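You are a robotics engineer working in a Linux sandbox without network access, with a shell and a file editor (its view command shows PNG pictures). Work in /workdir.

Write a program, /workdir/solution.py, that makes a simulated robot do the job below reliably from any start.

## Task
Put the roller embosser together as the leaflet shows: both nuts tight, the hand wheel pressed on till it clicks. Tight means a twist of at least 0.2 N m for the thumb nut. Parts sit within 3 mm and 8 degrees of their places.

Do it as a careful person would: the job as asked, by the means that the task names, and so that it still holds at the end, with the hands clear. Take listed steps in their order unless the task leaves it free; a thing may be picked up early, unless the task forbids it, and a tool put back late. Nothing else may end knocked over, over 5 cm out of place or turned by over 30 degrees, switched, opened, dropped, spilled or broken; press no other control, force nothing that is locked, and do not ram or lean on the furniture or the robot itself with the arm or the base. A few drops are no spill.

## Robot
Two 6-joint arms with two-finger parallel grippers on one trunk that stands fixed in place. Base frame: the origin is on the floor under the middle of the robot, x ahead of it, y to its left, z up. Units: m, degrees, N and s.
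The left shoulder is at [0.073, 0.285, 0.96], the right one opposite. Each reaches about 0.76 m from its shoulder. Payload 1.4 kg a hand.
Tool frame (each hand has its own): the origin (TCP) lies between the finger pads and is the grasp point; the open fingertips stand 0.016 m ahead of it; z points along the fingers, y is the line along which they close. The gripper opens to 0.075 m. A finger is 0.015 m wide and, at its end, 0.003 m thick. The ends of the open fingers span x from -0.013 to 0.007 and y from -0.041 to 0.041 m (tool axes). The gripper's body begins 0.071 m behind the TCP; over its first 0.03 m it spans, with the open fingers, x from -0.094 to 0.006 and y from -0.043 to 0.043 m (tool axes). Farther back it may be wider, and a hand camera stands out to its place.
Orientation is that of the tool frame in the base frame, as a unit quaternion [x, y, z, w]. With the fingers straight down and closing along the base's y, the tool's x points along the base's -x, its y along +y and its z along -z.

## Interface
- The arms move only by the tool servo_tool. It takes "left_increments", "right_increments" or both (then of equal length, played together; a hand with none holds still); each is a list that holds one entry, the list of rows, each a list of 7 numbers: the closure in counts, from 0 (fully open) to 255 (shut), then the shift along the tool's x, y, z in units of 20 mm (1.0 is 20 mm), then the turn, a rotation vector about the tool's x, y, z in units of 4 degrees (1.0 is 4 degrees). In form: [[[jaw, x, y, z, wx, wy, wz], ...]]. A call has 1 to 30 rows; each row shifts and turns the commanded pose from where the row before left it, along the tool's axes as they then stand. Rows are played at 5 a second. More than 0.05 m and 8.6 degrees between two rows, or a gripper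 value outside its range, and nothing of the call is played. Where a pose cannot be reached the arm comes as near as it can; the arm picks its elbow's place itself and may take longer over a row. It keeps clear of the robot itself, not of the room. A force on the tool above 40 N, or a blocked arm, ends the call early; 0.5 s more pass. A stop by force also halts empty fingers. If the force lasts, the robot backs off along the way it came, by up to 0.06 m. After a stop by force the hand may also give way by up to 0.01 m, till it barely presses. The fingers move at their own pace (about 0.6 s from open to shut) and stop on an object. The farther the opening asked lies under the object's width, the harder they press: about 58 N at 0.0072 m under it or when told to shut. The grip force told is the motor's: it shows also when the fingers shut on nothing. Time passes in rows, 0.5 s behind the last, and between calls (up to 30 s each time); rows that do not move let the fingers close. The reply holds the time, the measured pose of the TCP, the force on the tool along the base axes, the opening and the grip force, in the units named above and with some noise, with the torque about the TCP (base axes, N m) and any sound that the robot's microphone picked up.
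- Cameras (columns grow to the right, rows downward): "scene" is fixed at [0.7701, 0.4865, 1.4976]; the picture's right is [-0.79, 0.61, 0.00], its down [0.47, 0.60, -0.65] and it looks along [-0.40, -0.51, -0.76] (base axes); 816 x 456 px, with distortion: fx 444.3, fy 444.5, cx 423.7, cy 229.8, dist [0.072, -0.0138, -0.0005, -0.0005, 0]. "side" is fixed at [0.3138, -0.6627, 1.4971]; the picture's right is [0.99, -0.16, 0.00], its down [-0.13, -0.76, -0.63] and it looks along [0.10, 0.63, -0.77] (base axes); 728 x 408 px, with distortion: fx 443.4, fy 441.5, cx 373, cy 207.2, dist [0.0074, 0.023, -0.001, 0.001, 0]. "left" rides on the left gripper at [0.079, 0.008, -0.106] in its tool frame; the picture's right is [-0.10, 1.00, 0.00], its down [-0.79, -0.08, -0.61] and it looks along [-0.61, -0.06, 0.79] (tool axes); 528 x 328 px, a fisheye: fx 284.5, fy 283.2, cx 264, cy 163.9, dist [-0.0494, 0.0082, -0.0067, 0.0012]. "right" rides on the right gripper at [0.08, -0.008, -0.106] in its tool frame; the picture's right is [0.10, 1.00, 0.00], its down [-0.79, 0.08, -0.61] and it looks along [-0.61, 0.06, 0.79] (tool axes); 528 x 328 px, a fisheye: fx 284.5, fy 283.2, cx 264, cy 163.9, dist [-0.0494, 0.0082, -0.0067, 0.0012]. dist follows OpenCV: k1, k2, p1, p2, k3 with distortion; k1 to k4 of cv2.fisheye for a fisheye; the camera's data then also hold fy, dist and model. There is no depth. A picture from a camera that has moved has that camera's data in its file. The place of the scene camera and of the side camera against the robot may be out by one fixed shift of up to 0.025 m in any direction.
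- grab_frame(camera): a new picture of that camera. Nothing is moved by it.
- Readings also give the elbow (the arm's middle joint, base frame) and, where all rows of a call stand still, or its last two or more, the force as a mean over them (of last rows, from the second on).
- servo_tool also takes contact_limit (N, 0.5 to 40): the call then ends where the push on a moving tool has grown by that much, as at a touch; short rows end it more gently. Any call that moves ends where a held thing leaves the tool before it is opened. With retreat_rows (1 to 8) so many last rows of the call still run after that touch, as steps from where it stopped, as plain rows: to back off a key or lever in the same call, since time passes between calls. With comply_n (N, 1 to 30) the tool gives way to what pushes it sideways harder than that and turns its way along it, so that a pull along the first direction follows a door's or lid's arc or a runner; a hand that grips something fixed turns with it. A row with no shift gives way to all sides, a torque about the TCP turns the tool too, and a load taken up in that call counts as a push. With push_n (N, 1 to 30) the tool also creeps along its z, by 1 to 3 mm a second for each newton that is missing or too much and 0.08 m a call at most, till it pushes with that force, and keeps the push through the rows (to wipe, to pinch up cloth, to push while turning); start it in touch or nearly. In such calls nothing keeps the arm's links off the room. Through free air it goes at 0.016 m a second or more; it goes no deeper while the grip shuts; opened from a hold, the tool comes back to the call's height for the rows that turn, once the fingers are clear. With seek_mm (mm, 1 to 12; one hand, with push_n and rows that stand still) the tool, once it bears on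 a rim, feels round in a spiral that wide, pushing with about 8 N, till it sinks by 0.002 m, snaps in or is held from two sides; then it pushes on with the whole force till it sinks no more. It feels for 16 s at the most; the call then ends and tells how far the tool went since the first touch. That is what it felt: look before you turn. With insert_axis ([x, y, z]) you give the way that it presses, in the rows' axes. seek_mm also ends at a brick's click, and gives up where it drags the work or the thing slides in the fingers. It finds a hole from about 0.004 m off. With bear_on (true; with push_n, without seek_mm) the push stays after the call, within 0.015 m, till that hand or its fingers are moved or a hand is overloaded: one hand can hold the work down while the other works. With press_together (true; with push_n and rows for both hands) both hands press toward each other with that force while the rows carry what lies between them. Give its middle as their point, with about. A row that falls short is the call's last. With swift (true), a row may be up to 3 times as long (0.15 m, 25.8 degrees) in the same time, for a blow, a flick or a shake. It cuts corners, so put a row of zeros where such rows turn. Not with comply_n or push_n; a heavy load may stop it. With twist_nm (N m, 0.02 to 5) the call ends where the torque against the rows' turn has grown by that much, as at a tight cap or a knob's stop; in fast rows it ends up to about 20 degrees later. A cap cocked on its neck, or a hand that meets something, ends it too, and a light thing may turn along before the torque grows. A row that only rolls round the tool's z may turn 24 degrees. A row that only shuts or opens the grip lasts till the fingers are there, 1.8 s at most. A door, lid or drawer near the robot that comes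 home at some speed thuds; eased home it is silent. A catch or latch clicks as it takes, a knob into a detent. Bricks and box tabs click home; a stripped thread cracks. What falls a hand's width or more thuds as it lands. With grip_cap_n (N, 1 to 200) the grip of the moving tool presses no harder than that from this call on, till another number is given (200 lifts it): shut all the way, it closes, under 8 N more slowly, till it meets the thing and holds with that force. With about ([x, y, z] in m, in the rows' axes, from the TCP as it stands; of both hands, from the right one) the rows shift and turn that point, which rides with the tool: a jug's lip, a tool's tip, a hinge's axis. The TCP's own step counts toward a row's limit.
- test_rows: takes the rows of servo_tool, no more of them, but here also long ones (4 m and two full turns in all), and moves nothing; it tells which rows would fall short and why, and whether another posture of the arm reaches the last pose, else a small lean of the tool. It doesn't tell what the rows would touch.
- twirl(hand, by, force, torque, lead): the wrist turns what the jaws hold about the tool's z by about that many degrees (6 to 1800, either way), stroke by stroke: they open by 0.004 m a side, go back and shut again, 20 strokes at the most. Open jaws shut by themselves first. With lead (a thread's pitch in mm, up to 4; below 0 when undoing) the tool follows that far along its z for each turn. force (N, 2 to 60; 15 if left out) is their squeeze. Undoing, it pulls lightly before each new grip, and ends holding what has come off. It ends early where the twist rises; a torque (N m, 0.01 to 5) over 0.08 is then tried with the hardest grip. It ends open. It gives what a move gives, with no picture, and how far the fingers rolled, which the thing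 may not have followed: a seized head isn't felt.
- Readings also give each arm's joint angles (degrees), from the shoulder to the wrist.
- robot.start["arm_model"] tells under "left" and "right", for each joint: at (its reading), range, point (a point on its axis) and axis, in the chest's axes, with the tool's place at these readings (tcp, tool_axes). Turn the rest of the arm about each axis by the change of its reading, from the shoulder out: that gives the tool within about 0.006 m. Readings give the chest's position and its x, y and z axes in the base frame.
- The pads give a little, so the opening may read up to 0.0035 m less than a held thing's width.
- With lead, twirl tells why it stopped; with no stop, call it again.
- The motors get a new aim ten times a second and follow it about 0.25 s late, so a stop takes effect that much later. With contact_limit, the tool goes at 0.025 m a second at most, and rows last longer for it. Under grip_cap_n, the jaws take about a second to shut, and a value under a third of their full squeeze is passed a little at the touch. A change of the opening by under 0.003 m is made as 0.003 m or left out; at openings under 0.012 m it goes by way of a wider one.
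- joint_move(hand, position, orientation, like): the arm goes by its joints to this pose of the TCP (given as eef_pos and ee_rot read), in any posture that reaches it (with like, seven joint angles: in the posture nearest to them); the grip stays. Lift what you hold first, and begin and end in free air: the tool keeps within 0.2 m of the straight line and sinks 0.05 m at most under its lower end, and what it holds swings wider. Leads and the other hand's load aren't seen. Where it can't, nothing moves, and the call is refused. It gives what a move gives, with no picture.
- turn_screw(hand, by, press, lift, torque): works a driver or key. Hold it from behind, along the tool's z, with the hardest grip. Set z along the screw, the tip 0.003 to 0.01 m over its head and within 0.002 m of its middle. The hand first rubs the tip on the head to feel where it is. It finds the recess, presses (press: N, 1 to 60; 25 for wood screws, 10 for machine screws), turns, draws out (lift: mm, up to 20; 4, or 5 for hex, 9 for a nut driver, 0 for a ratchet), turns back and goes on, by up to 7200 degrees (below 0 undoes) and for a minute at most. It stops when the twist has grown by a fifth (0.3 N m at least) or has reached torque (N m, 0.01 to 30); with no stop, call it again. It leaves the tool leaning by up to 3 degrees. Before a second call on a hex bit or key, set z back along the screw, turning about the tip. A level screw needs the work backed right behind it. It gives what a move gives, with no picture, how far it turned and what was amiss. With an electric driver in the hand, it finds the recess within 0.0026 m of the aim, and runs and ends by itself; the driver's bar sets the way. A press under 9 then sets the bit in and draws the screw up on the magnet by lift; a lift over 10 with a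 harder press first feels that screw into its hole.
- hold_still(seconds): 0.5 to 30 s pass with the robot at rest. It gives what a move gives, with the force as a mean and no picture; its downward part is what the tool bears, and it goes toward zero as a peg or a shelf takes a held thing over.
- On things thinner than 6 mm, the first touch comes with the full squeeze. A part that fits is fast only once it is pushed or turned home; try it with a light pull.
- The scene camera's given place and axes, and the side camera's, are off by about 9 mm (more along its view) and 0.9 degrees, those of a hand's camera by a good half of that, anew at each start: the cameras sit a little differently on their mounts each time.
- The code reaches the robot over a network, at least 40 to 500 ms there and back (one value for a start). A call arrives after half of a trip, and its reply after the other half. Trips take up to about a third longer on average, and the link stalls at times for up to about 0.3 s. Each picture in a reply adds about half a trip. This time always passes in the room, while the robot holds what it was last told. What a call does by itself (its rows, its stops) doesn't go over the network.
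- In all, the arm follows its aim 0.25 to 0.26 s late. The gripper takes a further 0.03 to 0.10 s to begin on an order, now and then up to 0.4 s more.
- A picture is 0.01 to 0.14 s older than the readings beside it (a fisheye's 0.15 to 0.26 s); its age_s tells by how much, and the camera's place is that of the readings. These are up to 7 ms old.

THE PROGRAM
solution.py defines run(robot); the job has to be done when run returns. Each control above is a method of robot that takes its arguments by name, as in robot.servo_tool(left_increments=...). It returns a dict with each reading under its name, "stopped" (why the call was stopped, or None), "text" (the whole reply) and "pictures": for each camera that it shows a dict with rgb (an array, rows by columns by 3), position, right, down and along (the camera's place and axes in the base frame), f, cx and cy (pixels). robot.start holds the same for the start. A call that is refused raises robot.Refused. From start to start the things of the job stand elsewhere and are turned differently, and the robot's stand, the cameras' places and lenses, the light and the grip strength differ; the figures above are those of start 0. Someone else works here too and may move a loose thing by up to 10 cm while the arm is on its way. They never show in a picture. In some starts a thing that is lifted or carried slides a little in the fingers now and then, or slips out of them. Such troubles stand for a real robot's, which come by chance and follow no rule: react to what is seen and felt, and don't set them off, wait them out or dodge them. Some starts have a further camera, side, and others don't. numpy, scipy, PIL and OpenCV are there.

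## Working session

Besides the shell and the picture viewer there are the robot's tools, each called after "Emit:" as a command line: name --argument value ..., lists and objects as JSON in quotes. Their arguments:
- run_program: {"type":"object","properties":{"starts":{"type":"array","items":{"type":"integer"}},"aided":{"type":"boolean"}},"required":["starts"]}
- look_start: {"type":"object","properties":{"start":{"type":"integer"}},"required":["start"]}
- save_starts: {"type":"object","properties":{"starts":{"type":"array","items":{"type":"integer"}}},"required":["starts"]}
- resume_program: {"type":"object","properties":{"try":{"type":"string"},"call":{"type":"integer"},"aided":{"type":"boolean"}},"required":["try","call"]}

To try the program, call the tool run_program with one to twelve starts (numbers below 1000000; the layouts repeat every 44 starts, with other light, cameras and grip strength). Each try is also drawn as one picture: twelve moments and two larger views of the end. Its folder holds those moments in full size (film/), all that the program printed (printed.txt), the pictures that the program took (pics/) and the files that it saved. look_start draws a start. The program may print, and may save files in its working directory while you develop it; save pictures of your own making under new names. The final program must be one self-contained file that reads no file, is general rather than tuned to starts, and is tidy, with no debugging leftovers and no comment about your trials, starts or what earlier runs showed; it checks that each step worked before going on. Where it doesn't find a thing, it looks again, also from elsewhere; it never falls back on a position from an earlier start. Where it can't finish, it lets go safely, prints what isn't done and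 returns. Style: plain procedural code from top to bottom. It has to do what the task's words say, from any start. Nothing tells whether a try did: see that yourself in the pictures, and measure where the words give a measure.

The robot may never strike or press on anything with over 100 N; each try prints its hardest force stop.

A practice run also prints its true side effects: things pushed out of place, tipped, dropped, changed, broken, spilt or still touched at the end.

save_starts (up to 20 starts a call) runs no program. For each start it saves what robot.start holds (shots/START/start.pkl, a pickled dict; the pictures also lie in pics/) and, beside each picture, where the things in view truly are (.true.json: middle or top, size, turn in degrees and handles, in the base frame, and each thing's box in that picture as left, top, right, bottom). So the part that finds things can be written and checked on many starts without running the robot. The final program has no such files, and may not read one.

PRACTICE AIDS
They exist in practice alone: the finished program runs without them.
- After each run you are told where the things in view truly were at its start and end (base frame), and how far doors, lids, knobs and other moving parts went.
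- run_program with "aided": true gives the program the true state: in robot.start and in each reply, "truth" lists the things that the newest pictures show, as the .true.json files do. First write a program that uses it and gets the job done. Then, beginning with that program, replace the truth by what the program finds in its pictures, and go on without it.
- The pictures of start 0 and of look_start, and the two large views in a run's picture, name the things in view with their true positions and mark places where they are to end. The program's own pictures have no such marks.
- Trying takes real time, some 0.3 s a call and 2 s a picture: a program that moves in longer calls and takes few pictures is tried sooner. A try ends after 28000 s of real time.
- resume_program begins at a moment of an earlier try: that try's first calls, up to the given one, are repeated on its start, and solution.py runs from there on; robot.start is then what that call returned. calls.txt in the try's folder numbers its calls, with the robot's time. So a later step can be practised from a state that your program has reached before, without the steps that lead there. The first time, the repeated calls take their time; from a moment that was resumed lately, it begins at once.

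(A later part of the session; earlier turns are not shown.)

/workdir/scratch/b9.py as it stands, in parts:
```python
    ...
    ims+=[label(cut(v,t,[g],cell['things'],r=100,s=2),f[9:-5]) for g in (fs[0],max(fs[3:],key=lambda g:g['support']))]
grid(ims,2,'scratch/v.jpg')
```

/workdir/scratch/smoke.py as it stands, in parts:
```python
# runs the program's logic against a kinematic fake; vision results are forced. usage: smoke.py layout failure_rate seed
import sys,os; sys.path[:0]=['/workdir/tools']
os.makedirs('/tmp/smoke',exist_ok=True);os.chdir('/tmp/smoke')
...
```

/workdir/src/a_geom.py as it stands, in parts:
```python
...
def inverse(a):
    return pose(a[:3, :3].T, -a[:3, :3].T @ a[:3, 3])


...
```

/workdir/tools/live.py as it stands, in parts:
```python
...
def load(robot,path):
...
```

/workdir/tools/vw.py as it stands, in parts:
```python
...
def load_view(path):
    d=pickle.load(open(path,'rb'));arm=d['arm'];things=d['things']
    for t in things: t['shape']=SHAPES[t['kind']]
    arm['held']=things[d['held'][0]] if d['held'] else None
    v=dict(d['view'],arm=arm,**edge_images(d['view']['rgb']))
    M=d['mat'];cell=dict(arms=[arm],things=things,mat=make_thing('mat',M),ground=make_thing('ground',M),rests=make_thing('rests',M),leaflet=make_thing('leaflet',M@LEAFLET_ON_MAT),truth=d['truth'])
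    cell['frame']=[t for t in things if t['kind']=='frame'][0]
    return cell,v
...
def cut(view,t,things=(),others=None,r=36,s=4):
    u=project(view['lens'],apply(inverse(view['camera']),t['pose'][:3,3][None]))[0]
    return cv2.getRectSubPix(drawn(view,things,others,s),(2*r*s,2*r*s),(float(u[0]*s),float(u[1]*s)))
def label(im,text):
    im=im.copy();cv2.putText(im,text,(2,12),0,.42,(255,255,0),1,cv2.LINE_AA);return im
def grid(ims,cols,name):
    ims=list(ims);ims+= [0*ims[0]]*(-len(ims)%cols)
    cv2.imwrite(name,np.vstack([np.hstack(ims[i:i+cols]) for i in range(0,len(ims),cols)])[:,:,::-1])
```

```bash
cd /workdir; cat > tools/summ.sh <<'E'
#!/bin/bash
# one-line events of a run's logs
for d in runs/$1_start*; do echo "== $d $(grep END $d/log.txt)"; grep -E "SEARCH|FAILED|SLIP|NOT SIT|STOPPED|take False|hover False|put_in False|home False|SCREWED|PRESSED|SET DOWN|Traceback|NOTE|HEARD|missing \['" $d/log.txt | grep -v "twist\|turn has grown" | cut -c1-${2:-130}; done
E
chmod +x tools/summ.sh; tools/summ.sh 034; grep -v '   r[0-9]' runs/034_start13/log.txt | grep -v " lag " | tail -75 | cut -c1-170
```

```text
== runs/034_start13 [648] END t=-1 cpu 43
[33] SET DOWN
[361] STOPPED servo_tool stopped in row 5 (right hand): the torque grew by the amount asked; the commanded pose is now the measure
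[366] STOPPED servo_tool stopped in row 5 (right hand): the torque grew by the amount asked; the commanded pose is now the measure
[371] STOPPED servo_tool stopped in row 5 (right hand): the torque grew by the amount asked; the commanded pose is now the measure
[377] STOPPED servo_tool stopped in row 5 (right hand): the torque grew by the amount asked; the commanded pose is now the measure
[380] SCREWED False 6.3 t=685
[388] STOPPED servo_tool stopped in row 8 (right hand): the torque grew by the amount asked; the commanded pose is now the measure
[393] STOPPED servo_tool stopped in row 5 (right hand): the torque grew by the amount asked; the commanded pose is now the measure
[398] STOPPED servo_tool stopped in row 5 (right hand): the torque grew by the amount asked; the commanded pose is now the measure
[404] STOPPED servo_tool stopped in row 5 (right hand): the torque grew by the amount asked; the commanded pose is now the measure
[411] STOPPED servo_tool stopped in row 5 (right hand): the torque grew by the amount asked; the commanded pose is now the measure
[417] STOPPED servo_tool stopped in row 6 (right hand): the torque grew by the amount asked; the commanded pose is now the measure
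[423] STOPPED servo_tool stopped in row 5 (right hand): the torque grew by the amount asked; the commanded pose is now the measure
[430] STOPPED servo_tool stopped in row 4 (right hand): the torque grew by the amount asked; the commanded pose is now the measure
[437] STOPPED servo_tool stopped in row 4 (right hand): the torque grew by the amount asked; the commanded pose is now the measure
[443] STOPPED servo_tool stopped in row 5 (right hand): the torque grew by the amount asked; the commanded pose is now the measure
[446] SCREWED False 7.1 t=801
[453] STOPPED servo_tool stopped in row 9 (right hand): the held thing left the tool; the commanded pose is now the measured one
[455] SCREWED False 7.1 t=817
[462] STOPPED servo_tool stopped in row 4 (right hand): the torque grew by the amount asked; the commanded pose is now the measure
[469] STOPPED servo_tool stopped in row 5 (right hand): the torque grew by the amount asked; the commanded pose is now the measure
[474] SCREWED True 7.2 t=846
[524] STOPPED servo_tool stopped in row 4 (left hand): the torque grew by the amount asked; the commanded pose is now the measured
[529] STOPPED servo_tool stopped in row 5 (left hand): the torque grew by the amount asked; the commanded pose is now the measured
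[534] STOPPED servo_tool stopped in row 5 (left hand): the torque grew by the amount asked; the commanded pose is now the measured
[539] STOPPED servo_tool stopped in row 5 (left hand): the torque grew by the amount asked; the commanded pose is now the measured
[542] SCREWED False 6.2 t=1017
[545] TRAVEL FAILED right [-50.44 116.52 -29.97   1.45  -7.27   3.16]
[552] STOPPED servo_tool stopped in row 5 (right hand): the torque grew by the amount asked; the commanded pose is now the measure
[557] STOPPED servo_tool stopped in row 5 (right hand): the torque grew by the amount asked; the commanded pose is now the measure
[562] STOPPED servo_tool stopped in row 5 (right hand): the torque grew by the amount asked; the commanded pose is now the measure
[567] STOPPED servo_tool stopped in row 5 (right hand): the torque grew by the amount asked; the commanded pose is now the measure
[572] STOPPED servo_tool stopped in row 5 (right hand): the torque grew by the amount asked; the commanded pose is now the measure
[577] STOPPED servo_tool stopped in row 5 (right hand): the torque grew by the amount asked; the commanded pose is now the measure
[582] STOPPED servo_tool stopped in row 5 (right hand): the torque grew by the amount asked; the commanded pose is now the measure
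[587] STOPPED servo_tool stopped in row 5 (right hand): the torque grew by the amount asked; the commanded pose is now the measure
[592] STOPPED servo_tool stopped in row 5 (right hand): the torque grew by the amount asked; the commanded pose is now the measure
[597] STOPPED servo_tool stopped in row 5 (right hand): the torque grew by the amount asked; the commanded pose is now the measure
[600] SCREWED False 6.8 t=1122
[603] TRAVEL FAILED left [ -54.78 -170.21  -37.69   -3.31  -12.57   -3.95]
[607] TRAVEL FAILED left [ -52.82 -177.46  -37.79    0.04  -13.11   25.75]
[611] TRAVEL FAILED left [ -53.03 -177.76  -37.79    0.03  -13.11   25.7 ]
[612] SEARCH nut [ 0.33 -0.    0.75] t=1136
[646] SEARCHED nut 0 t=1195
[646] DOES NOT SIT
[648] Traceback (most recent call last):
== runs/034_start17 [491] END t=824 cpu 36
[313] STOPPED servo_tool stopped in row 3 (right hand): the torque grew by the amount asked; the commanded pose is now the measure
[342] STOPPED servo_tool stopped in row 5 (right hand): the torque grew by the amount asked; the commanded pose is now the measure
[348] SCREWED True 6.0 t=555
[410] STOPPED servo_tool stopped in row 4 (left hand): the torque grew by the amount asked; the commanded pose is now the measured
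[415] STOPPED servo_tool stopped in row 5 (left hand): the torque grew by the amount asked; the commanded pose is now the measured
[421] STOPPED servo_tool stopped in row 5 (left hand): the torque grew by the amount asked; the commanded pose is now the measured
[430] SCREWED True 6.2 t=722
[488] NOTE heard: snap
[490] PRESSED True t=819
== runs/034_start23 [516] END t=860 cpu 39
[43] hover False 0.07 [ -8.02  14.15   9.08 -81.49 -53.74  67.8 ] match 0.63 beyond [-0.4  -2.38 -0.51 -0.08 -0.04 -0.12]
[43] SEARCH half [ 0.48 -0.21  0.75] t=83
[47] SEARCHED half 0 t=88
[351] STOPPED servo_tool stopped in row 3 (left hand): the torque grew by the amount asked; the commanded pose is now the measured
[380] STOPPED servo_tool stopped in row 7 (left hand): the torque grew by the amount asked; the commanded pose is now the measured
[387] SCREWED True 6.1 t=611
[441] STOPPED servo_tool stopped in row 5 (left hand): the torque grew by the amount asked; the commanded pose is now the measured
[450] SCREWED True 6.0 t=753
[513] NOTE heard: snap
[515] PRESSED True t=854
== runs/034_start43 [480] END t=729 cpu 36
[328] STOPPED servo_tool stopped in row 6 (right hand): the torque grew by the amount asked; the commanded pose is now the measure
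[338] STOPPED servo_tool stopped in row 4 (right hand): the torque grew by the amount asked; the commanded pose is now the measure
[344] SCREWED True 6.2 t=491
[396] STOPPED servo_tool stopped in row 7 (left hand): the torque grew by the amount asked; the commanded pose is now the measured
[405] SCREWED True 6.1 t=620
[477] NOTE heard: snap
[479] PRESSED True t=723
[489]   enter 10.4 -> 7.1
[489]   slide_down 6.4 -> 7.1
[489]   home True [-0.73 -0.05  7.06]
[491] put_in True
[493] look F0.44 [ 1.22  1.52 -0.25]
[493] CHECK true [(array([0.1, 1. , 6. ]), 0)]
[493]   fit True 0.58 c0.44 [-0.1   0.28  7.34 -0.56 -0.2  -0.  ]
[493]   fit False 0.10 c0.51 [-0.05 -0.1  10.57  0.07 -0.   -0.  ]
[493] SAVED nut493
[496] look F0.42 [-2.56 -3.61  0.2 ]
[524] STOPPED servo_tool stopped in row 4 (left hand): the torque grew by the amount asked; the commanded pose is now the measured one
[527]   tighten False
[529] STOPPED servo_tool stopped in row 5 (left hand): the torque grew by the amount asked; the commanded pose is now the measured one
[532]   tighten False
[534] STOPPED servo_tool stopped in row 5 (left hand): the torque grew by the amount asked; the commanded pose is now the measured one
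[537]   tighten False
[539] STOPPED servo_tool stopped in row 5 (left hand): the torque grew by the amount asked; the commanded pose is now the measured one
[542] SCREWED False 6.2 t=1017
[545] TRAVEL FAILED right [-50.44 116.52 -29.97   1.45  -7.27   3.16]
[546] look F0.49 [ 1.23 -0.07  0.05]
[546] CHECK true [(array([-0.4,  0.2,  0. ]), 0)]
[546]   fit True 0.58 c0.81 [ 0.07  0.    1.35  0.   -0.04 -0.  ]
[546]   fit False 0.16 c0.71 [-0.19  0.09  4.41 -0.03 -0.    0.  ]
[546] SAVED nut546
[549] look F0.65 [-0.6   2.2   0.14]
[552] STOPPED servo_tool stopped in row 5 (right hand): the torque grew by the amount asked; the commanded pose is now the measured one
[555]   tighten False
[557] STOPPED servo_tool stopped in row 5 (right hand): the torque grew by the amount asked; the commanded pose is now the measured one
[560]   tighten False
[562] STOPPED servo_tool stopped in row 5 (right hand): the torque grew by the amount asked; the commanded pose is now the measured one
[565]   tighten False
[567] STOPPED servo_tool stopped in row 5 (right hand): the torque grew by the amount asked; the commanded pose is now the measured one
[570]   tighten False
[572] STOPPED servo_tool stopped in row 5 (right hand): the torque grew by the amount asked; the commanded pose is now the measured one
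[575]   tighten False
[577] STOPPED servo_tool stopped in row 5 (right hand): the torque grew by the amount asked; the commanded pose is now the measured one
[580]   tighten False
[582] STOPPED servo_tool stopped in row 5 (right hand): the torque grew by the amount asked; the commanded pose is now the measured one
[585]   tighten False
[587] STOPPED servo_tool stopped in row 5 (right hand): the torque grew by the amount asked; the commanded pose is now the measured one
[590]   tighten False
[592] STOPPED servo_tool stopped in row 5 (right hand): the torque grew by the amount asked; the commanded pose is now the measured one
[595]   tighten False
[597] STOPPED servo_tool stopped in row 5 (right hand): the torque grew by the amount asked; the commanded pose is now the measured one
[600] SCREWED False 6.8 t=1122
[603] TRAVEL FAILED left [ -54.78 -170.21  -37.69   -3.31  -12.57   -3.95]
[604] look F0.54 [-0.58 -1.1   0.04]
[604] CHECK true [(array([-0.7,  1.6,  0. ]), 0)]
[604]   fit False 0.08 c0.15 [ 0.18  0.1  -0.1  -0.02  0.04  0.  ]
[604]   fit False 0.10 c0.10 [ 0.05 -0.01 11.97 -0.   -0.02 -0.  ]
[607] TRAVEL FAILED left [ -52.82 -177.46  -37.79    0.04  -13.11   25.75]
[608] look F0.53 [-0.12 -0.43 -0.02]
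[608] CHECK true [(array([-0.7,  1.6,  0. ]), 0)]
[608]   fit False 0.08 c0.12 [ 0.2   0.16 -0.1  -0.05  0.08 -0.  ]
[608]   fit False 0.08 c0.10 [ 0.08 -0.02 11.95  0.02 -0.02 -0.  ]
[611] TRAVEL FAILED left [ -53.03 -177.76  -37.79    0.03  -13.11   25.7 ]
[612] look F0.52 [-0.19 -0.1   0.01]
[612] CHECK true [(array([-0.7,  1.6,  0. ]), 0)]
[612]   fit False 0.09 c0.10 [ 0.2   0.18 -0.11 -0.05  0.05  0.  ]
[612]   fit False 0.08 c0.08 [ 0.04 -0.07 11.97  0.04 -0.04 -0.  ]
[612] SEARCH nut [ 0.33 -0.    0.75] t=1136
[646] SEARCHED nut 0 t=1195
[646] DOES NOT SIT
[646] PLAN nut t=1195 cpu 0.9 left cost 54 moves 1 rise 0.0 open 45 w 26 skew 12
[648] Traceback (most recent call last):
  File "SRC", line 2481, in run
  File "SRC", line 2467, in fit_part
  File "SRC", line 2432, in make_move
  File "SRC", line 1846, in pick_up
  File "SRC", line 1758, in hover_over
  File "SRC", line 1275, in align
  File "SRC", line 668, in search_camera
IndexError: list index out of range

[648] END t=-1 cpu 43
```

```bash
cd /workdir; awk -F'[][]' '$2>=352 && $2<=474' runs/034_start13/log.txt | grep -v "STOPPED\|fit \|CHECK\|SAVED" | sed 's/ stopped in row/ STOP/; s/(right hand).*//; s/   */ /g' | cut -c1-150 | sed -n '1,62p;95,135p'
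```

```text
[352] lag [-2.17 -3.19 2.59 -0.09 -0.18 -0.2 ] F [-4.8, -2.6, -1.3] T [0.01, -0.02, -0.04] w 0.0424 
[353] lag [ 0.04 -0.8 1.5 0.17 -0.81 0.07] F [-6.6, -1.2, -0.9] T [-0.08, -0.06, 0.05] w 0.0234 
[354] lag [-2.78 -4.55 0.96 0.14 -0.19 -0.47] F [-7.0, -3.0, -1.1] T [-0.05, -0.04, -0.06] w 0.0434 
[355] lag [-0.39 -0.31 0.35 0.07 -0.74 0.16] F [-3.7, -1.7, -2.2] T [-0.05, -0.04, 0.08] w 0.0234 
[356] lag [-2.2 -3.35 3.21 -0.16 -0.26 -0.36] F [6.0, 2.5, 1.5] T [-0.03, 0.03, -0.02] w 0.0434 
[357] lag [ 0.14 -0.42 2.37 0.42 -0.83 0.07] F [-5.9, -2.2, -0.2] T [-0.04, -0.05, 0.1] w 0.0234 
[358] lag [-3.06 -3.71 2.94 0.08 -0.14 -0.11] F [-6.7, -3.5, -1.5] T [-0.03, -0.07, -0.06] w 0.0434 
[359] lag [-0.59 -0.22 1.08 0.27 -0.85 0.33] F [-5.5, -2.2, -0.4] T [0.0, -0.11, 0.1] w 0.0234 
[360] lag [-2.02 -3.91 2.44 0.17 -0.19 -0.28] F [-6.6, -3.4, -1.2] T [-0.09, -0.01, -0.06] w 0.0434 
[361] lag [-0. -0. 0. 0. 0. 0.] F [1.2, 0.0, 0.1] T [-0.07, 0.05, -0.09] w 0.0234 STOP 5 
[362] lag [ 0.52 0.98 1.16 0.37 -0.19 0.28] F [6.3, 2.8, 0.2] T [0.0, 0.04, 0.07] w 0.0434 
[363] lag [-3.28 -1.32 0.66 -0.19 0.7 0.06] F [2.29, 0.81, 1.19] T [0.02, 0.0, -0.03] w 0.0247 
[364] lag [-2.5 -1.38 0.46 -0.26 0.42 0.98] F [-0.9, -0.4, 0.3] T [-0.02, 0.03, 0.1] w 0.0242 
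[364] tighten False
[365] lag [-0.54 2.08 -0.21 0.46 0.16 0.39] F [7.0, 3.5, 0.0] T [0.02, 0.08, -0.06] w 0.0434 
[366] lag [0. 0. 0. 0. 0. 0.] F [0.9, -0.1, 0.4] T [0.02, 0.04, -0.05] w 0.0231 STOP 5 
[367] lag [ 0.65 -1.38 0.42 -0.26 -0.07 0.08] F [-5.6, -1.4, -1.4] T [0.03, -0.02, -0.05] w 0.0432 
[368] lag [ 0.25 -1.58 0.82 -0.13 0.12 0.18] F [-0.61, 0.16, 0.24] T [-0.09, 0.11, -0.02] w 0.0247 
[369] lag [ 0.23 -1.25 0.92 -0.41 -0.04 1.16] F [0.7, -0.2, 1.3] T [0.06, 0.01, 0.1] w 0.0242 
[369] tighten False
[370] lag [ 0.53 -1.13 0.74 -0.25 0.19 -0.06] F [-3.4, -1.9, 0.8] T [0.0, 0.08, -0.06] w 0.0434 
[371] lag [ 0. -0. 0. 0. 0. 0.] F [2.2, 0.2, 0.2] T [0.01, 0.05, -0.05] w 0.0234 STOP 5 
[372] lag [ 0.42 -0.54 1.52 -0.04 -0.07 0.73] F [-1.5, -0.8, -1.4] T [0.06, -0.01, -0.07] w 0.0434 
[373] lag [ 0.22 -0.74 1.02 0.01 0.04 0.58] F [-0.44, -0.46, 0.41] T [0.03, 0.03, -0.01] w 0.0247 
[374] lag [ 0.59 -1.42 1.02 -0.23 -0.03 2.09] F [-0.3, -1.5, 0.9] T [-0.02, -0.04, 0.12] w 0.0244 
[375] lag [ 0.94 -1.27 1.22 -0.21 -0.1 0.95] F [4.7, 1.9, -0.6] T [-0.11, -0.01, -0.07] w 0.0242 
[375] tighten False
[376] lag [ 1.01 -1.09 1.74 0.3 0.12 0.3 ] F [2.8, 2.4, 0.4] T [0.02, 0.03, -0.04] w 0.0432 
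[377] lag [0. 0. 0. 0. 0. 0.] F [0.6, 0.2, -0.5] T [-0.08, 0.12, -0.03] w 0.0234 STOP 5 
[378] lag [ 1.45 -2.5 1.77 -0.22 -0.37 -0.3 ] F [5.7, 2.9, 0.7] T [-0.1, 0.02, -0.03] w 0.0434 
[379] lag [ 0.45 -1.4 0.97 -0.21 -0.37 -0.2 ] F [0.46, 0.14, 0.46] T [-0.04, -0.01, -0.03] w 0.0434 
[380] lag [-0.08 -2.65 -3.64 -0.51 0.21 -0.14] F [-0.4, 0.2, -1.5] T [0.0, -0.02, 0.02] w 0.0434 
[380] SCREWED False 6.3 t=685
[382] look F0.54 [-0.09 -0.49 -0.29]
[383] lag [ 0.03 -0.84 1.14 0.24 -0.09 -0.06] F [2.8, 0.9, -0.2] T [-0.01, 0.04, -0.05] w 0.0434 
[384] look F0.53 [0.03 0.2 0.22]
[385] lag [-0.02 -0.7 2.74 0.16 -0.29 0.03] F [5.9, 1.9, 0.7] T [0.0, 0.07, 0.01] w 0.0434 
[386] lag [ 0.37 -1.95 1.63 0.1 0.04 -0.13] F [-7.4, -3.0, -0.9] T [-0.05, -0.07, -0.07] w 0.0434 
[387] lag [-0.1 -0.93 1.1 -0.06 0.09 0. ] F [-1.6, -1.2, -0.6] T [0.0, 0.0, -0.02] w 0.0434 
[388] lag [0. 0. 0. 0. 0. 0.] F [-0.9, -0.5, -0.5] T [0.04, -0.02, -0.06] w 0.0299 STOP 8 
[389] lag [-0.1 -4.73 0.6 -0.74 0.18 -0.61] F [2.4, 1.6, -0.1] T [-0.05, -0.04, -0.08] w 0.0426 
[390] lag [ 1.2 -3.83 0.6 -0.61 -0.04 -0.63] F [-1.61, -0.83, 0.09] T [0.02, -0.14, 0.0] w 0.0247 
[391] lag [ 0.4 -3.18 -0.1 -1.09 -0.14 0.7 ] F [-5.9, -2.0, -0.2] T [-0.07, 0.03, 0.14] w 0.0244 
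[391] tighten False
[392] lag [-1.31 -4.11 1.35 -0.69 0.29 -0.76] F [-6.5, -3.3, -0.4] T [0.0, -0.03, -0.07] w 0.0424 
[393] lag [0. 0. 0. 0. 0. 0.] F [-1.0, -0.5, 0.0] T [-0.02, 0.06, 0.02] w 0.0231 STOP 5 
[394] lag [ 0.68 -1.45 0.46 -0.46 -0.14 0.02] F [-4.4, -2.4, 0.5] T [0.01, -0.03, -0.03] w 0.0432 
[395] lag [-1.02 -2.75 0.76 -0.34 0.34 -0.28] F [0.85, 0.47, 0.32] T [-0.07, 0.09, -0.05] w 0.0247 
[396] lag [-0.83 -2.5 0.56 -0.51 0.13 1.15] F [2.0, 0.8, 1.4] T [-0.11, 0.04, 0.14] w 0.0247 
[396] tighten False
[397] lag [ 0.01 -1.13 0.06 -0.02 0.13 0. ] F [3.8, 2.5, 0.2] T [-0.05, 0.05, -0.09] w 0.0426 
[398] lag [0. 0. 0. 0. 0. 0.] F [0.6, 0.7, 0.8] T [-0.01, 0.02, -0.05] w 0.0231 STOP 5 
[399] lag [ 0.4 0.19 -1.73 -0.03 -0.12 0.08] F [-2.9, -0.4, 0.2] T [0.03, 0.01, -0.05] w 0.0432 
[400] lag [-0.5 -1.21 -1.63 -0.23 -0. 0.11] F [1.72, 0.9, -0.02] T [-0.15, 0.21, -0.09] w 0.0247 
[401] lag [-0.11 -1.38 -1.63 -0.49 -0.04 1.84] F [1.8, 1.1, 1.4] T [-0.12, 0.13, 0.15] w 0.0247 
[402] lag [ 0.15 -1.12 -1.73 -0.35 -0.16 1.12] F [2.5, 1.3, 0.7] T [0.0, 0.12, 0.03] w 0.0242 
[402] tighten False
[403] lag [-0.41 -0.8 -1.53 -0.02 0.13 0. ] F [-6.2, -3.5, -1.7] T [0.1, 0.0, -0.04] w 0.0432 
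[404] lag [0. 0. 0. 0. 0. 0.] F [1.5, 0.0, -0.1] T [0.06, 0.06, -0.04] w 0.0231 STOP 5 
[405] lag [ 1.08 -1.58 1.73 0.06 -0.18 0.07] F [5.9, 2.8, 1.4] T [-0.1, 0.01, -0.05] w 0.0432 
[406] lag [ 0.18 -1.58 0.93 -0.07 0.03 0.1 ] F [-1.38, -0.7, 0.13] T [0.02, -0.17, -0.02] w 0.0247 
[407] lag [ 0.27 -1.75 0.73 -0.44 0.08 1.53] F [-7.3, -4.4, -0.5] T [0.02, -0.21, 0.27] w 0.0247 
[435] tighten False
[436] lag [-0.41 -0.58 -1.08 0.24 -0.03 0.74] F [-3.0, -1.0, -0.3] T [-0.02, 0.0, -0.04] w 0.0426 
[437] lag [0. 0. 0. 0. 0. 0.] F [-1.8, 0.8, 0.7] T [-0.06, 0.03, -0.08] w 0.0244 STOP 4 
[438] lag [-0.77 -0.56 -0.72 -0.13 0.07 0.52] F [-2.3, -1.5, -0.6] T [0.02, -0.01, -0.02] w 0.0424 
[439] lag [-0.27 -0.56 -0.52 0.02 0.1 0.51] F [-1.76, -0.53, -0.09] T [0.01, -0.09, -0.04] w 0.0247 
[440] lag [ 0. -0.34 -0.32 -0.24 0.07 1.68] F [4.2, 2.9, 2.2] T [-0.15, 0.16, 0.06] w 0.0242 
[441] lag [ 0.16 -0.48 -0.72 -0.29 0.08 1.06] F [-2.2, 0.4, -0.3] T [-0.05, -0.04, -0.05] w 0.0237 
[441] tighten False
[442] lag [ 0.77 -1.4 -0.22 -0.1 -0.09 0.51] F [-5.2, -2.9, -1.7] T [0.03, -0.03, -0.01] w 0.0426 
[443] lag [-0. 0. 0. 0. 0. 0.] F [-3.5, -1.0, 0.3] T [-0.05, 0.14, -0.15] w 0.0234 STOP 5 
[444] lag [ 0.36 -2.43 -1.71 -0.31 0.04 0.28] F [-5.9, -2.2, -2.6] T [0.02, -0.04, -0.09] w 0.0434 
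[445] lag [ 0.16 -1.33 -1.71 -0.22 -0.02 0.26] F [0.29, 0.65, -0.45] T [-0.03, -0.04, -0.04] w 0.0434 
[446] lag [-1.08 -1.99 -5.63 -0.58 0.47 0.33] F [0.8, 1.4, -0.1] T [0.01, -0.05, -0.05] w 0.0434 
[446] SCREWED False 7.1 t=801
[448] look F0.53 [ 0.21 -0.97 -0.33]
[449] lag [ 0.65 0.19 0.64 0.16 -0.46 0.09] F [4.7, 2.2, 0.8] T [0.03, 0.05, -0.06] w 0.0434 
[450] look F0.51 [-0.19 0.82 0.26]
[451] lag [-0.14 -0.31 1.92 0.21 -0.28 0.14] F [1.7, 0.0, 0.5] T [-0.02, 0.02, 0.0] w 0.0434 
[452] lag [-0.06 0.13 1.7 0.25 -0.17 0.2 ] F [-0.6, -0.2, -0.7] T [-0.03, 0.03, -0.01] w 0.0434 
[453] lag [ 0. -0. 0. 0. 0. 0.] F [-0.5, 0.7, 1.0] T [0.04, -0.04, 0.02] w 0.0205 STOP 9 
[454] lag [-2.6 -0.9 -1.4 -0.25 0.26 0.01] F [3.58, 1.79, -0.05] T [0.0, 0.0, -0.02] w 0.0424 
[455] lag [-3.87 -1.98 -2.68 -0.4 0.82 -0.01] F [0.5, 1.2, -0.7] T [0.02, 0.01, -0.02] w 0.0424 
[455] SCREWED False 7.1 t=817
[457] look F0.47 [ 0.73 -0.35 -0.27]
[458] lag [-3.18 -2.47 2.84 -0.27 0.5 -0.55] F [0.8, -0.8, 0.3] T [0.01, 0.03, -0.01] w 0.0424 
[459] look F0.54 [-0.48 0.48 0.28]
[460] lag [-2.16 -3.24 2.79 -0.55 0.39 -0.55] F [-0.1, -0.5, 0.9] T [-0.01, 0.0, -0.06] w 0.0424 
[461] lag [-2.56 -3.6 2.3 -0.66 0.6 -0.2 ] F [-6.6, -3.4, -0.3] T [0.01, -0.06, 0.03] w 0.0424 
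[462] lag [0. 0. 0. 0. 0. 0.] F [0.2, 0.8, 0.9] T [0.02, -0.08, -0.09] w 0.025 STOP 4 
[463] lag [-0.26 -1. 1. -0.24 -0.15 0.33] F [-3.0, -1.5, -0.8] T [0.0, 0.01, -0.03] w 0.0429 
[464] lag [-2.06 -2.2 1.3 -0.39 0.48 0.38] F [-1.53, -0.98, 0.22] T [0.01, 0.05, -0.02] w 0.0247 
[465] lag [-1.58 -2.48 1.5 -0.57 0.42 2.51] F [1.4, -0.3, 0.8] T [-0.02, -0.05, 0.16] w 0.0247 
[466] lag [-1.64 -1.84 1.3 -0.94 0.23 1.96] F [1.2, -0.1, 1.0] T [0.08, -0.13, 0.13] w 0.0244 
[467] lag [-1.58 -1.7 1. -0.68 -0.1 1.12] F [0.2, 0.3, -0.3] T [-0.14, -0.08, -0.02] w 0.0239 
[467] tighten False
[468] lag [-0.06 0.52 -0.14 0.05 -0.2 0.72] F [6.2, 2.0, 0.6] T [0.02, 0.05, -0.06] w 0.0429 
[469] lag [0. 0. 0. 0. 0. 0.] F [6.9, 3.2, 1.4] T [0.01, 0.14, -0.03] w 0.0247 STOP 5 
[470] lag [-0.66 0.4 -0.73 -0.03 -0. 0.16] F [0.4, 0.1, -0.1] T [-0.02, 0.04, 0.01] w 0.0426 
[471] lag [-0.96 0.5 -0.53 0.18 0.28 0.52] F [-0.47, 0.01, 0.43] T [0.01, -0.16, 0.08] w 0.0239 
[472] lag [-0.68 0.92 -0.43 0.07 0.24 3.91] F [-1.5, -0.2, 1.2] T [0.04, -0.06, 0.51] w 0.0242 
[472] tighten True
```

```bash
cd /workdir; export OMP_NUM_THREADS=1; for s in 17 23 43; do echo $s; grep -B5 "tighten" runs/034_start$s/log.txt | grep -v "STOPPED\|fit \|CHECK\|SAVED\|w 0.04" | sed 's/ stopped in row/ STOP/; s/(.* hand).*//; s/   */ /g; s/F \[[^]]*\]//' | cut -c1-120; done; python3 - <<'E'
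import pickle,glob
for f in sorted(glob.glob('/workdir/runs/034_start13/*.view')):
    n=int(f.split('/')[-1][:3])
    if n>320 and n<612:
        d=pickle.load(open(f,'rb'));print(f[-20:],[(t['centre'],t['yaw']) for t in d['truth'] if t['name'] in('thumb nut','embosser frame') and t['centre'][2]>.8])
E
```

```text
17
[313] lag [ 0. -0. 0. 0. 0. 0.]  T [-0.08, 0.1, -0.03] w 0.0248 STOP 3 
[315] lag [ 0.8 -0.59 -1.46 -0.06 -0.23 0.24]  T [0.02, -0.05, -0.01] w 0.0248 
[316] lag [ 1.11 -0.57 -1.26 -0.15 -0.12 0.62]  T [0.04, -0.18, 0.06] w 0.0248 
[316] tighten False
--
[342] lag [-0. -0. 0. 0. 0. 0.]  T [-0.08, 0.1, -0.11] w 0.0248 STOP 5 
[344] lag [ 1.45 -0.8 -0.39 0.23 -0. 0.6 ]  T [-0.06, -0.09, 0.02] w 0.0237 
[345] lag [ 1.55 -1.19 -0.89 0.23 -0.09 2.93]  T [0.15, -0.38, 0.43] w 0.0237 
[346] lag [ 1.78 -0.93 -0.59 0.11 -0.25 3.64]  T [0.09, -0.16, 0.46] w 0.0237 
[346] tighten True
--
[410] lag [-0. -0. 0. 0. 0. 0.]  T [-0.08, 0.01, -0.09] w 0.0237 STOP 4 
[412] lag [ 0.21 0.44 -1.89 0.2 0.32 0.33]  T [-0.15, -0.11, 0.01] w 0.0241 
[413] lag [ 0.7 0.88 -2.19 0.41 -0.15 0.84]  T [-0.01, -0.06, -0.04] w 0.0237 
[413] tighten False
--
[415] lag [-0. -0. 0. 0. 0. 0.]  T [-0.08, -0.14, -0.08] w 0.0233 STOP 5 
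[417] lag [-0.51 -0.02 -0.89 -0.07 0.34 0.73]  T [0.05, 0.01, 0.01] w 0.0244 
[418] lag [-0.41 0.43 -1.19 0.16 0.2 2.13]  T [0.04, 0.02, 0.19] w 0.0241 
[419] lag [-0.39 0.39 -1.19 0.26 -0.04 1.02]  T [0.03, -0.02, -0.04] w 0.0233 
[419] tighten False
--
[424] lag [-1.63 0.07 -2.49 0.2 0.07 1.92]  T [-0.15, -0.06, 0.2] w 0.0244 
[425] lag [-0.51 1.23 -2.89 0.59 0.06 1.38]  T [-0.02, -0.11, 0.1] w 0.0237 
[426] lag [-0.11 1.6 -3.09 0.49 -0. 1.7 ]  T [-0.04, -0.05, 0.14] w 0.0233 
[427] lag [ 0.7 1.28 -3.39 0.78 0.22 2.96]  T [0.16, -0.06, 0.47] w 0.0229 
[428] lag [ 0.72 1.07 -3.49 0.76 0.27 3.57]  T [0.1, -0.13, 0.42] w 0.0229 
[428] tighten True
23
[351] lag [-0. -0. 0. 0. 0. 0.]  T [-0.06, -0.09, -0.02] w 0.0251 STOP 3 
[353] lag [ 1.51 -1.59 3.22 -0.27 -0.39 0.13]  T [0.0, -0.01, 0.01] w 0.0248 
[354] lag [ 1.64 -1.9 3.12 -0.34 -0.59 0.56]  T [0.19, 0.06, 0.04] w 0.0248 
[354] tighten False
--
[382] lag [ 0.24 -0.38 -0.55 -0.06 0.11 0.68]  T [-0.03, 0.0, 0.06] w 0.0245 
[383] lag [ 0.56 -0.27 -0.45 0.11 -0.14 2.47]  T [0.11, -0.05, 0.29] w 0.0245 
[384] lag [ 0.23 -0.52 -0.55 0.11 -0.24 3.3 ]  T [0.21, -0.06, 0.38] w 0.0245 
[385] lag [ 0.48 -0.54 -0.05 -0.12 0.17 3.75]  T [0.12, 0.01, 0.51] w 0.0245 
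[385] tighten True
--
[444] lag [-0.52 -0.89 -1.92 -0.17 0.32 1.26]  T [0.07, 0.06, 0.24] w 0.0232 
[445] lag [-1.17 -1.43 -2.12 -0.2 0.3 1.76]  T [0.13, 0.13, 0.23] w 0.0232 
[446] lag [-1.21 -1.27 -2.42 -0.26 0.65 2.71]  T [0.0, 0.1, 0.41] w 0.0232 
[447] lag [-1.55 -1.7 -2.52 -0.33 0.66 3.48]  T [0.1, 0.09, 0.43] w 0.0232 
[448] lag [-1.59 -1.62 -2.62 -0.18 0.74 3.99]  T [0.19, 0.1, 0.48] w 0.0232 
[448] tighten True
43
[332] lag [ 0.43 -1.86 -2.88 -0.22 0.3 2.93]  T [0.07, -0.12, 0.41] w 0.0248 
[333] lag [ 0.44 -1.47 -2.78 -0.18 0.35 2.96]  T [-0.15, 0.23, 0.32] w 0.0248 
[334] lag [ 0.06 -0.78 -2.78 -0.11 0.24 2.35]  T [0.1, 0.13, 0.25] w 0.0245 
[335] lag [-0.03 -0.4 -2.78 -0.13 0.03 1.95]  T [-0.04, 0.09, 0.15] w 0.0241 
[336] lag [ 0.09 1.68 -2.38 0.11 -0.07 0.02]  T [-0.06, 0.2, -0.16] w 0.0235 
[336] tighten False
--
[338] lag [ 0. -0. 0. 0. 0. 0.]  T [-0.11, 0.1, -0.07] w 0.0245 STOP 4 
[340] lag [-0.32 -1.03 -3.45 -0.3 0.18 0.05]  T [0.04, 0.09, 0.0] w 0.0241 
[341] lag [ 0.01 -1.45 -3.35 -0.27 0.24 2.99]  T [-0.04, 0.22, 0.41] w 0.0241 
[342] lag [ 0.22 -1.56 -3.45 -0.61 0.55 3.6 ]  T [0.03, 0.3, 0.5] w 0.0241 
[342] tighten True
--
[399] lag [-2.7 0.95 -1.85 0.61 0.71 1.59]  T [-0.13, -0.21, 0.2] w 0.0241 
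[400] lag [-2.61 1.14 -1.85 0.43 0.7 2.61]  T [0.24, 0.12, 0.28] w 0.0241 
[401] lag [-2.72 1.32 -1.95 0.4 0.99 3.05]  T [0.18, 0.08, 0.39] w 0.0241 
[402] lag [-3.14 0.81 -1.85 0.66 1.11 3.44]  T [-0.06, 0.03, 0.48] w 0.0241 
[403] lag [-3.55 0.8 -1.85 0.79 1.31 3.94]  T [0.05, 0.02, 0.56] w 0.0241 
[403] tighten True
start13/323_nut.view [([0.409, -0.045, 0.805], 122.0), ([0.449, -0.114, 0.88], 49.0)]
3/332_check_nut.view [([0.409, -0.045, 0.805], 122.0), ([0.455, -0.111, 0.861], 43.0)]
tart13/334_look.view [([0.409, -0.045, 0.805], 122.0), ([0.455, -0.111, 0.861], 43.0)]
3/382_check_nut.view [([0.409, -0.045, 0.805], 122.0), ([0.454, -0.111, 0.855], 28.0)]
tart13/384_look.view [([0.409, -0.045, 0.805], 122.0), ([0.454, -0.111, 0.855], 28.0)]
3/448_check_nut.view [([0.409, -0.045, 0.805], 122.0), ([0.454, -0.111, 0.855], 29.0)]
tart13/450_look.view [([0.409, -0.045, 0.805], 122.0), ([0.454, -0.111, 0.855], 29.0)]
3/457_check_nut.view [([0.409, -0.045, 0.805], 122.0), ([0.454, -0.111, 0.855], 24.0)]
tart13/459_look.view [([0.409, -0.045, 0.805], 122.0), ([0.454, -0.111, 0.855], 24.0)]
3/476_check_nut.view [([0.409, -0.045, 0.805], 122.0), ([0.454, -0.111, 0.855], 11.0)]
3/478_hover_nut.view [([0.409, -0.045, 0.805], 122.0), ([0.454, -0.111, 0.855], 11.0)]
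start13/484_nut.view [([0.409, -0.045, 0.805], 122.0), ([0.332, 0.002, 0.876], 158.0), ([0.454, -0.111, 0.855], 11.0)]
3/493_check_nut.view [([0.409, -0.045, 0.805], 122.0), ([0.333, 0.002, 0.861], 158.0), ([0.454, -0.111, 0.855], 11.0)]
tart13/496_look.view [([0.409, -0.045, 0.805], 122.0), ([0.333, 0.002, 0.861], 158.0), ([0.454, -0.111, 0.855], 11.0)]
3/546_check_nut.view [([0.409, -0.045, 0.805], 122.0), ([0.334, 0.002, 0.855], 141.0), ([0.454, -0.111, 0.855], 11.0)]
tart13/549_look.view [([0.409, -0.045, 0.805], 122.0), ([0.334, 0.002, 0.855], 141.0), ([0.454, -0.111, 0.855], 11.0)]
3/604_check_nut.view [([0.408, -0.045, 0.805], 122.0), ([0.332, 0.001, 0.855], 141.0), ([0.454, -0.111, 0.855], 12.0)]
3/608_check_nut.view [([0.408, -0.045, 0.805], 122.0), ([0.332, 0.001, 0.855], 141.0), ([0.454, -0.111, 0.855], 12.0)]
```

```bash
cd /workdir; export OMP_NUM_THREADS=1; python3 - <<'E'
import sys;sys.path[:0]=['/workdir/tools']
from vw import *
ims=[]
for f in ['start13/384_look','start13/478_hover_nut','start13/549_look','start13/476_check_nut']:
    cell,v=load_view('runs/034_'+f+'.view');tool=v['camera']@inverse(v['arm']['mount'])
    t=min((t for t in cell['things'] if t['kind']=='nut'),key=lambda t:np.linalg.norm(t['pose'][:3,3]-tool[:3,3]))
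    ims.append(label(cut(v,t,[],r=40,s=4),f))
grid(ims,4,'scratch/v.jpg')
E
ls runs/034_start13/film runs/034_start13/pics | tail -22 | tr '\n' ' '
```

```text
682_left.json 682_left.png 686_right.json 686_right.png 688_right.json 688_right.png 690_right.json 690_right.png 692_right.json 692_right.png 694_right.json 694_right.png 696_right.json 696_right.png 698_right.json 698_right.png 700_right.json 700_right.png 703_left.json 703_left.png 705_left.json 705_left.png 
```

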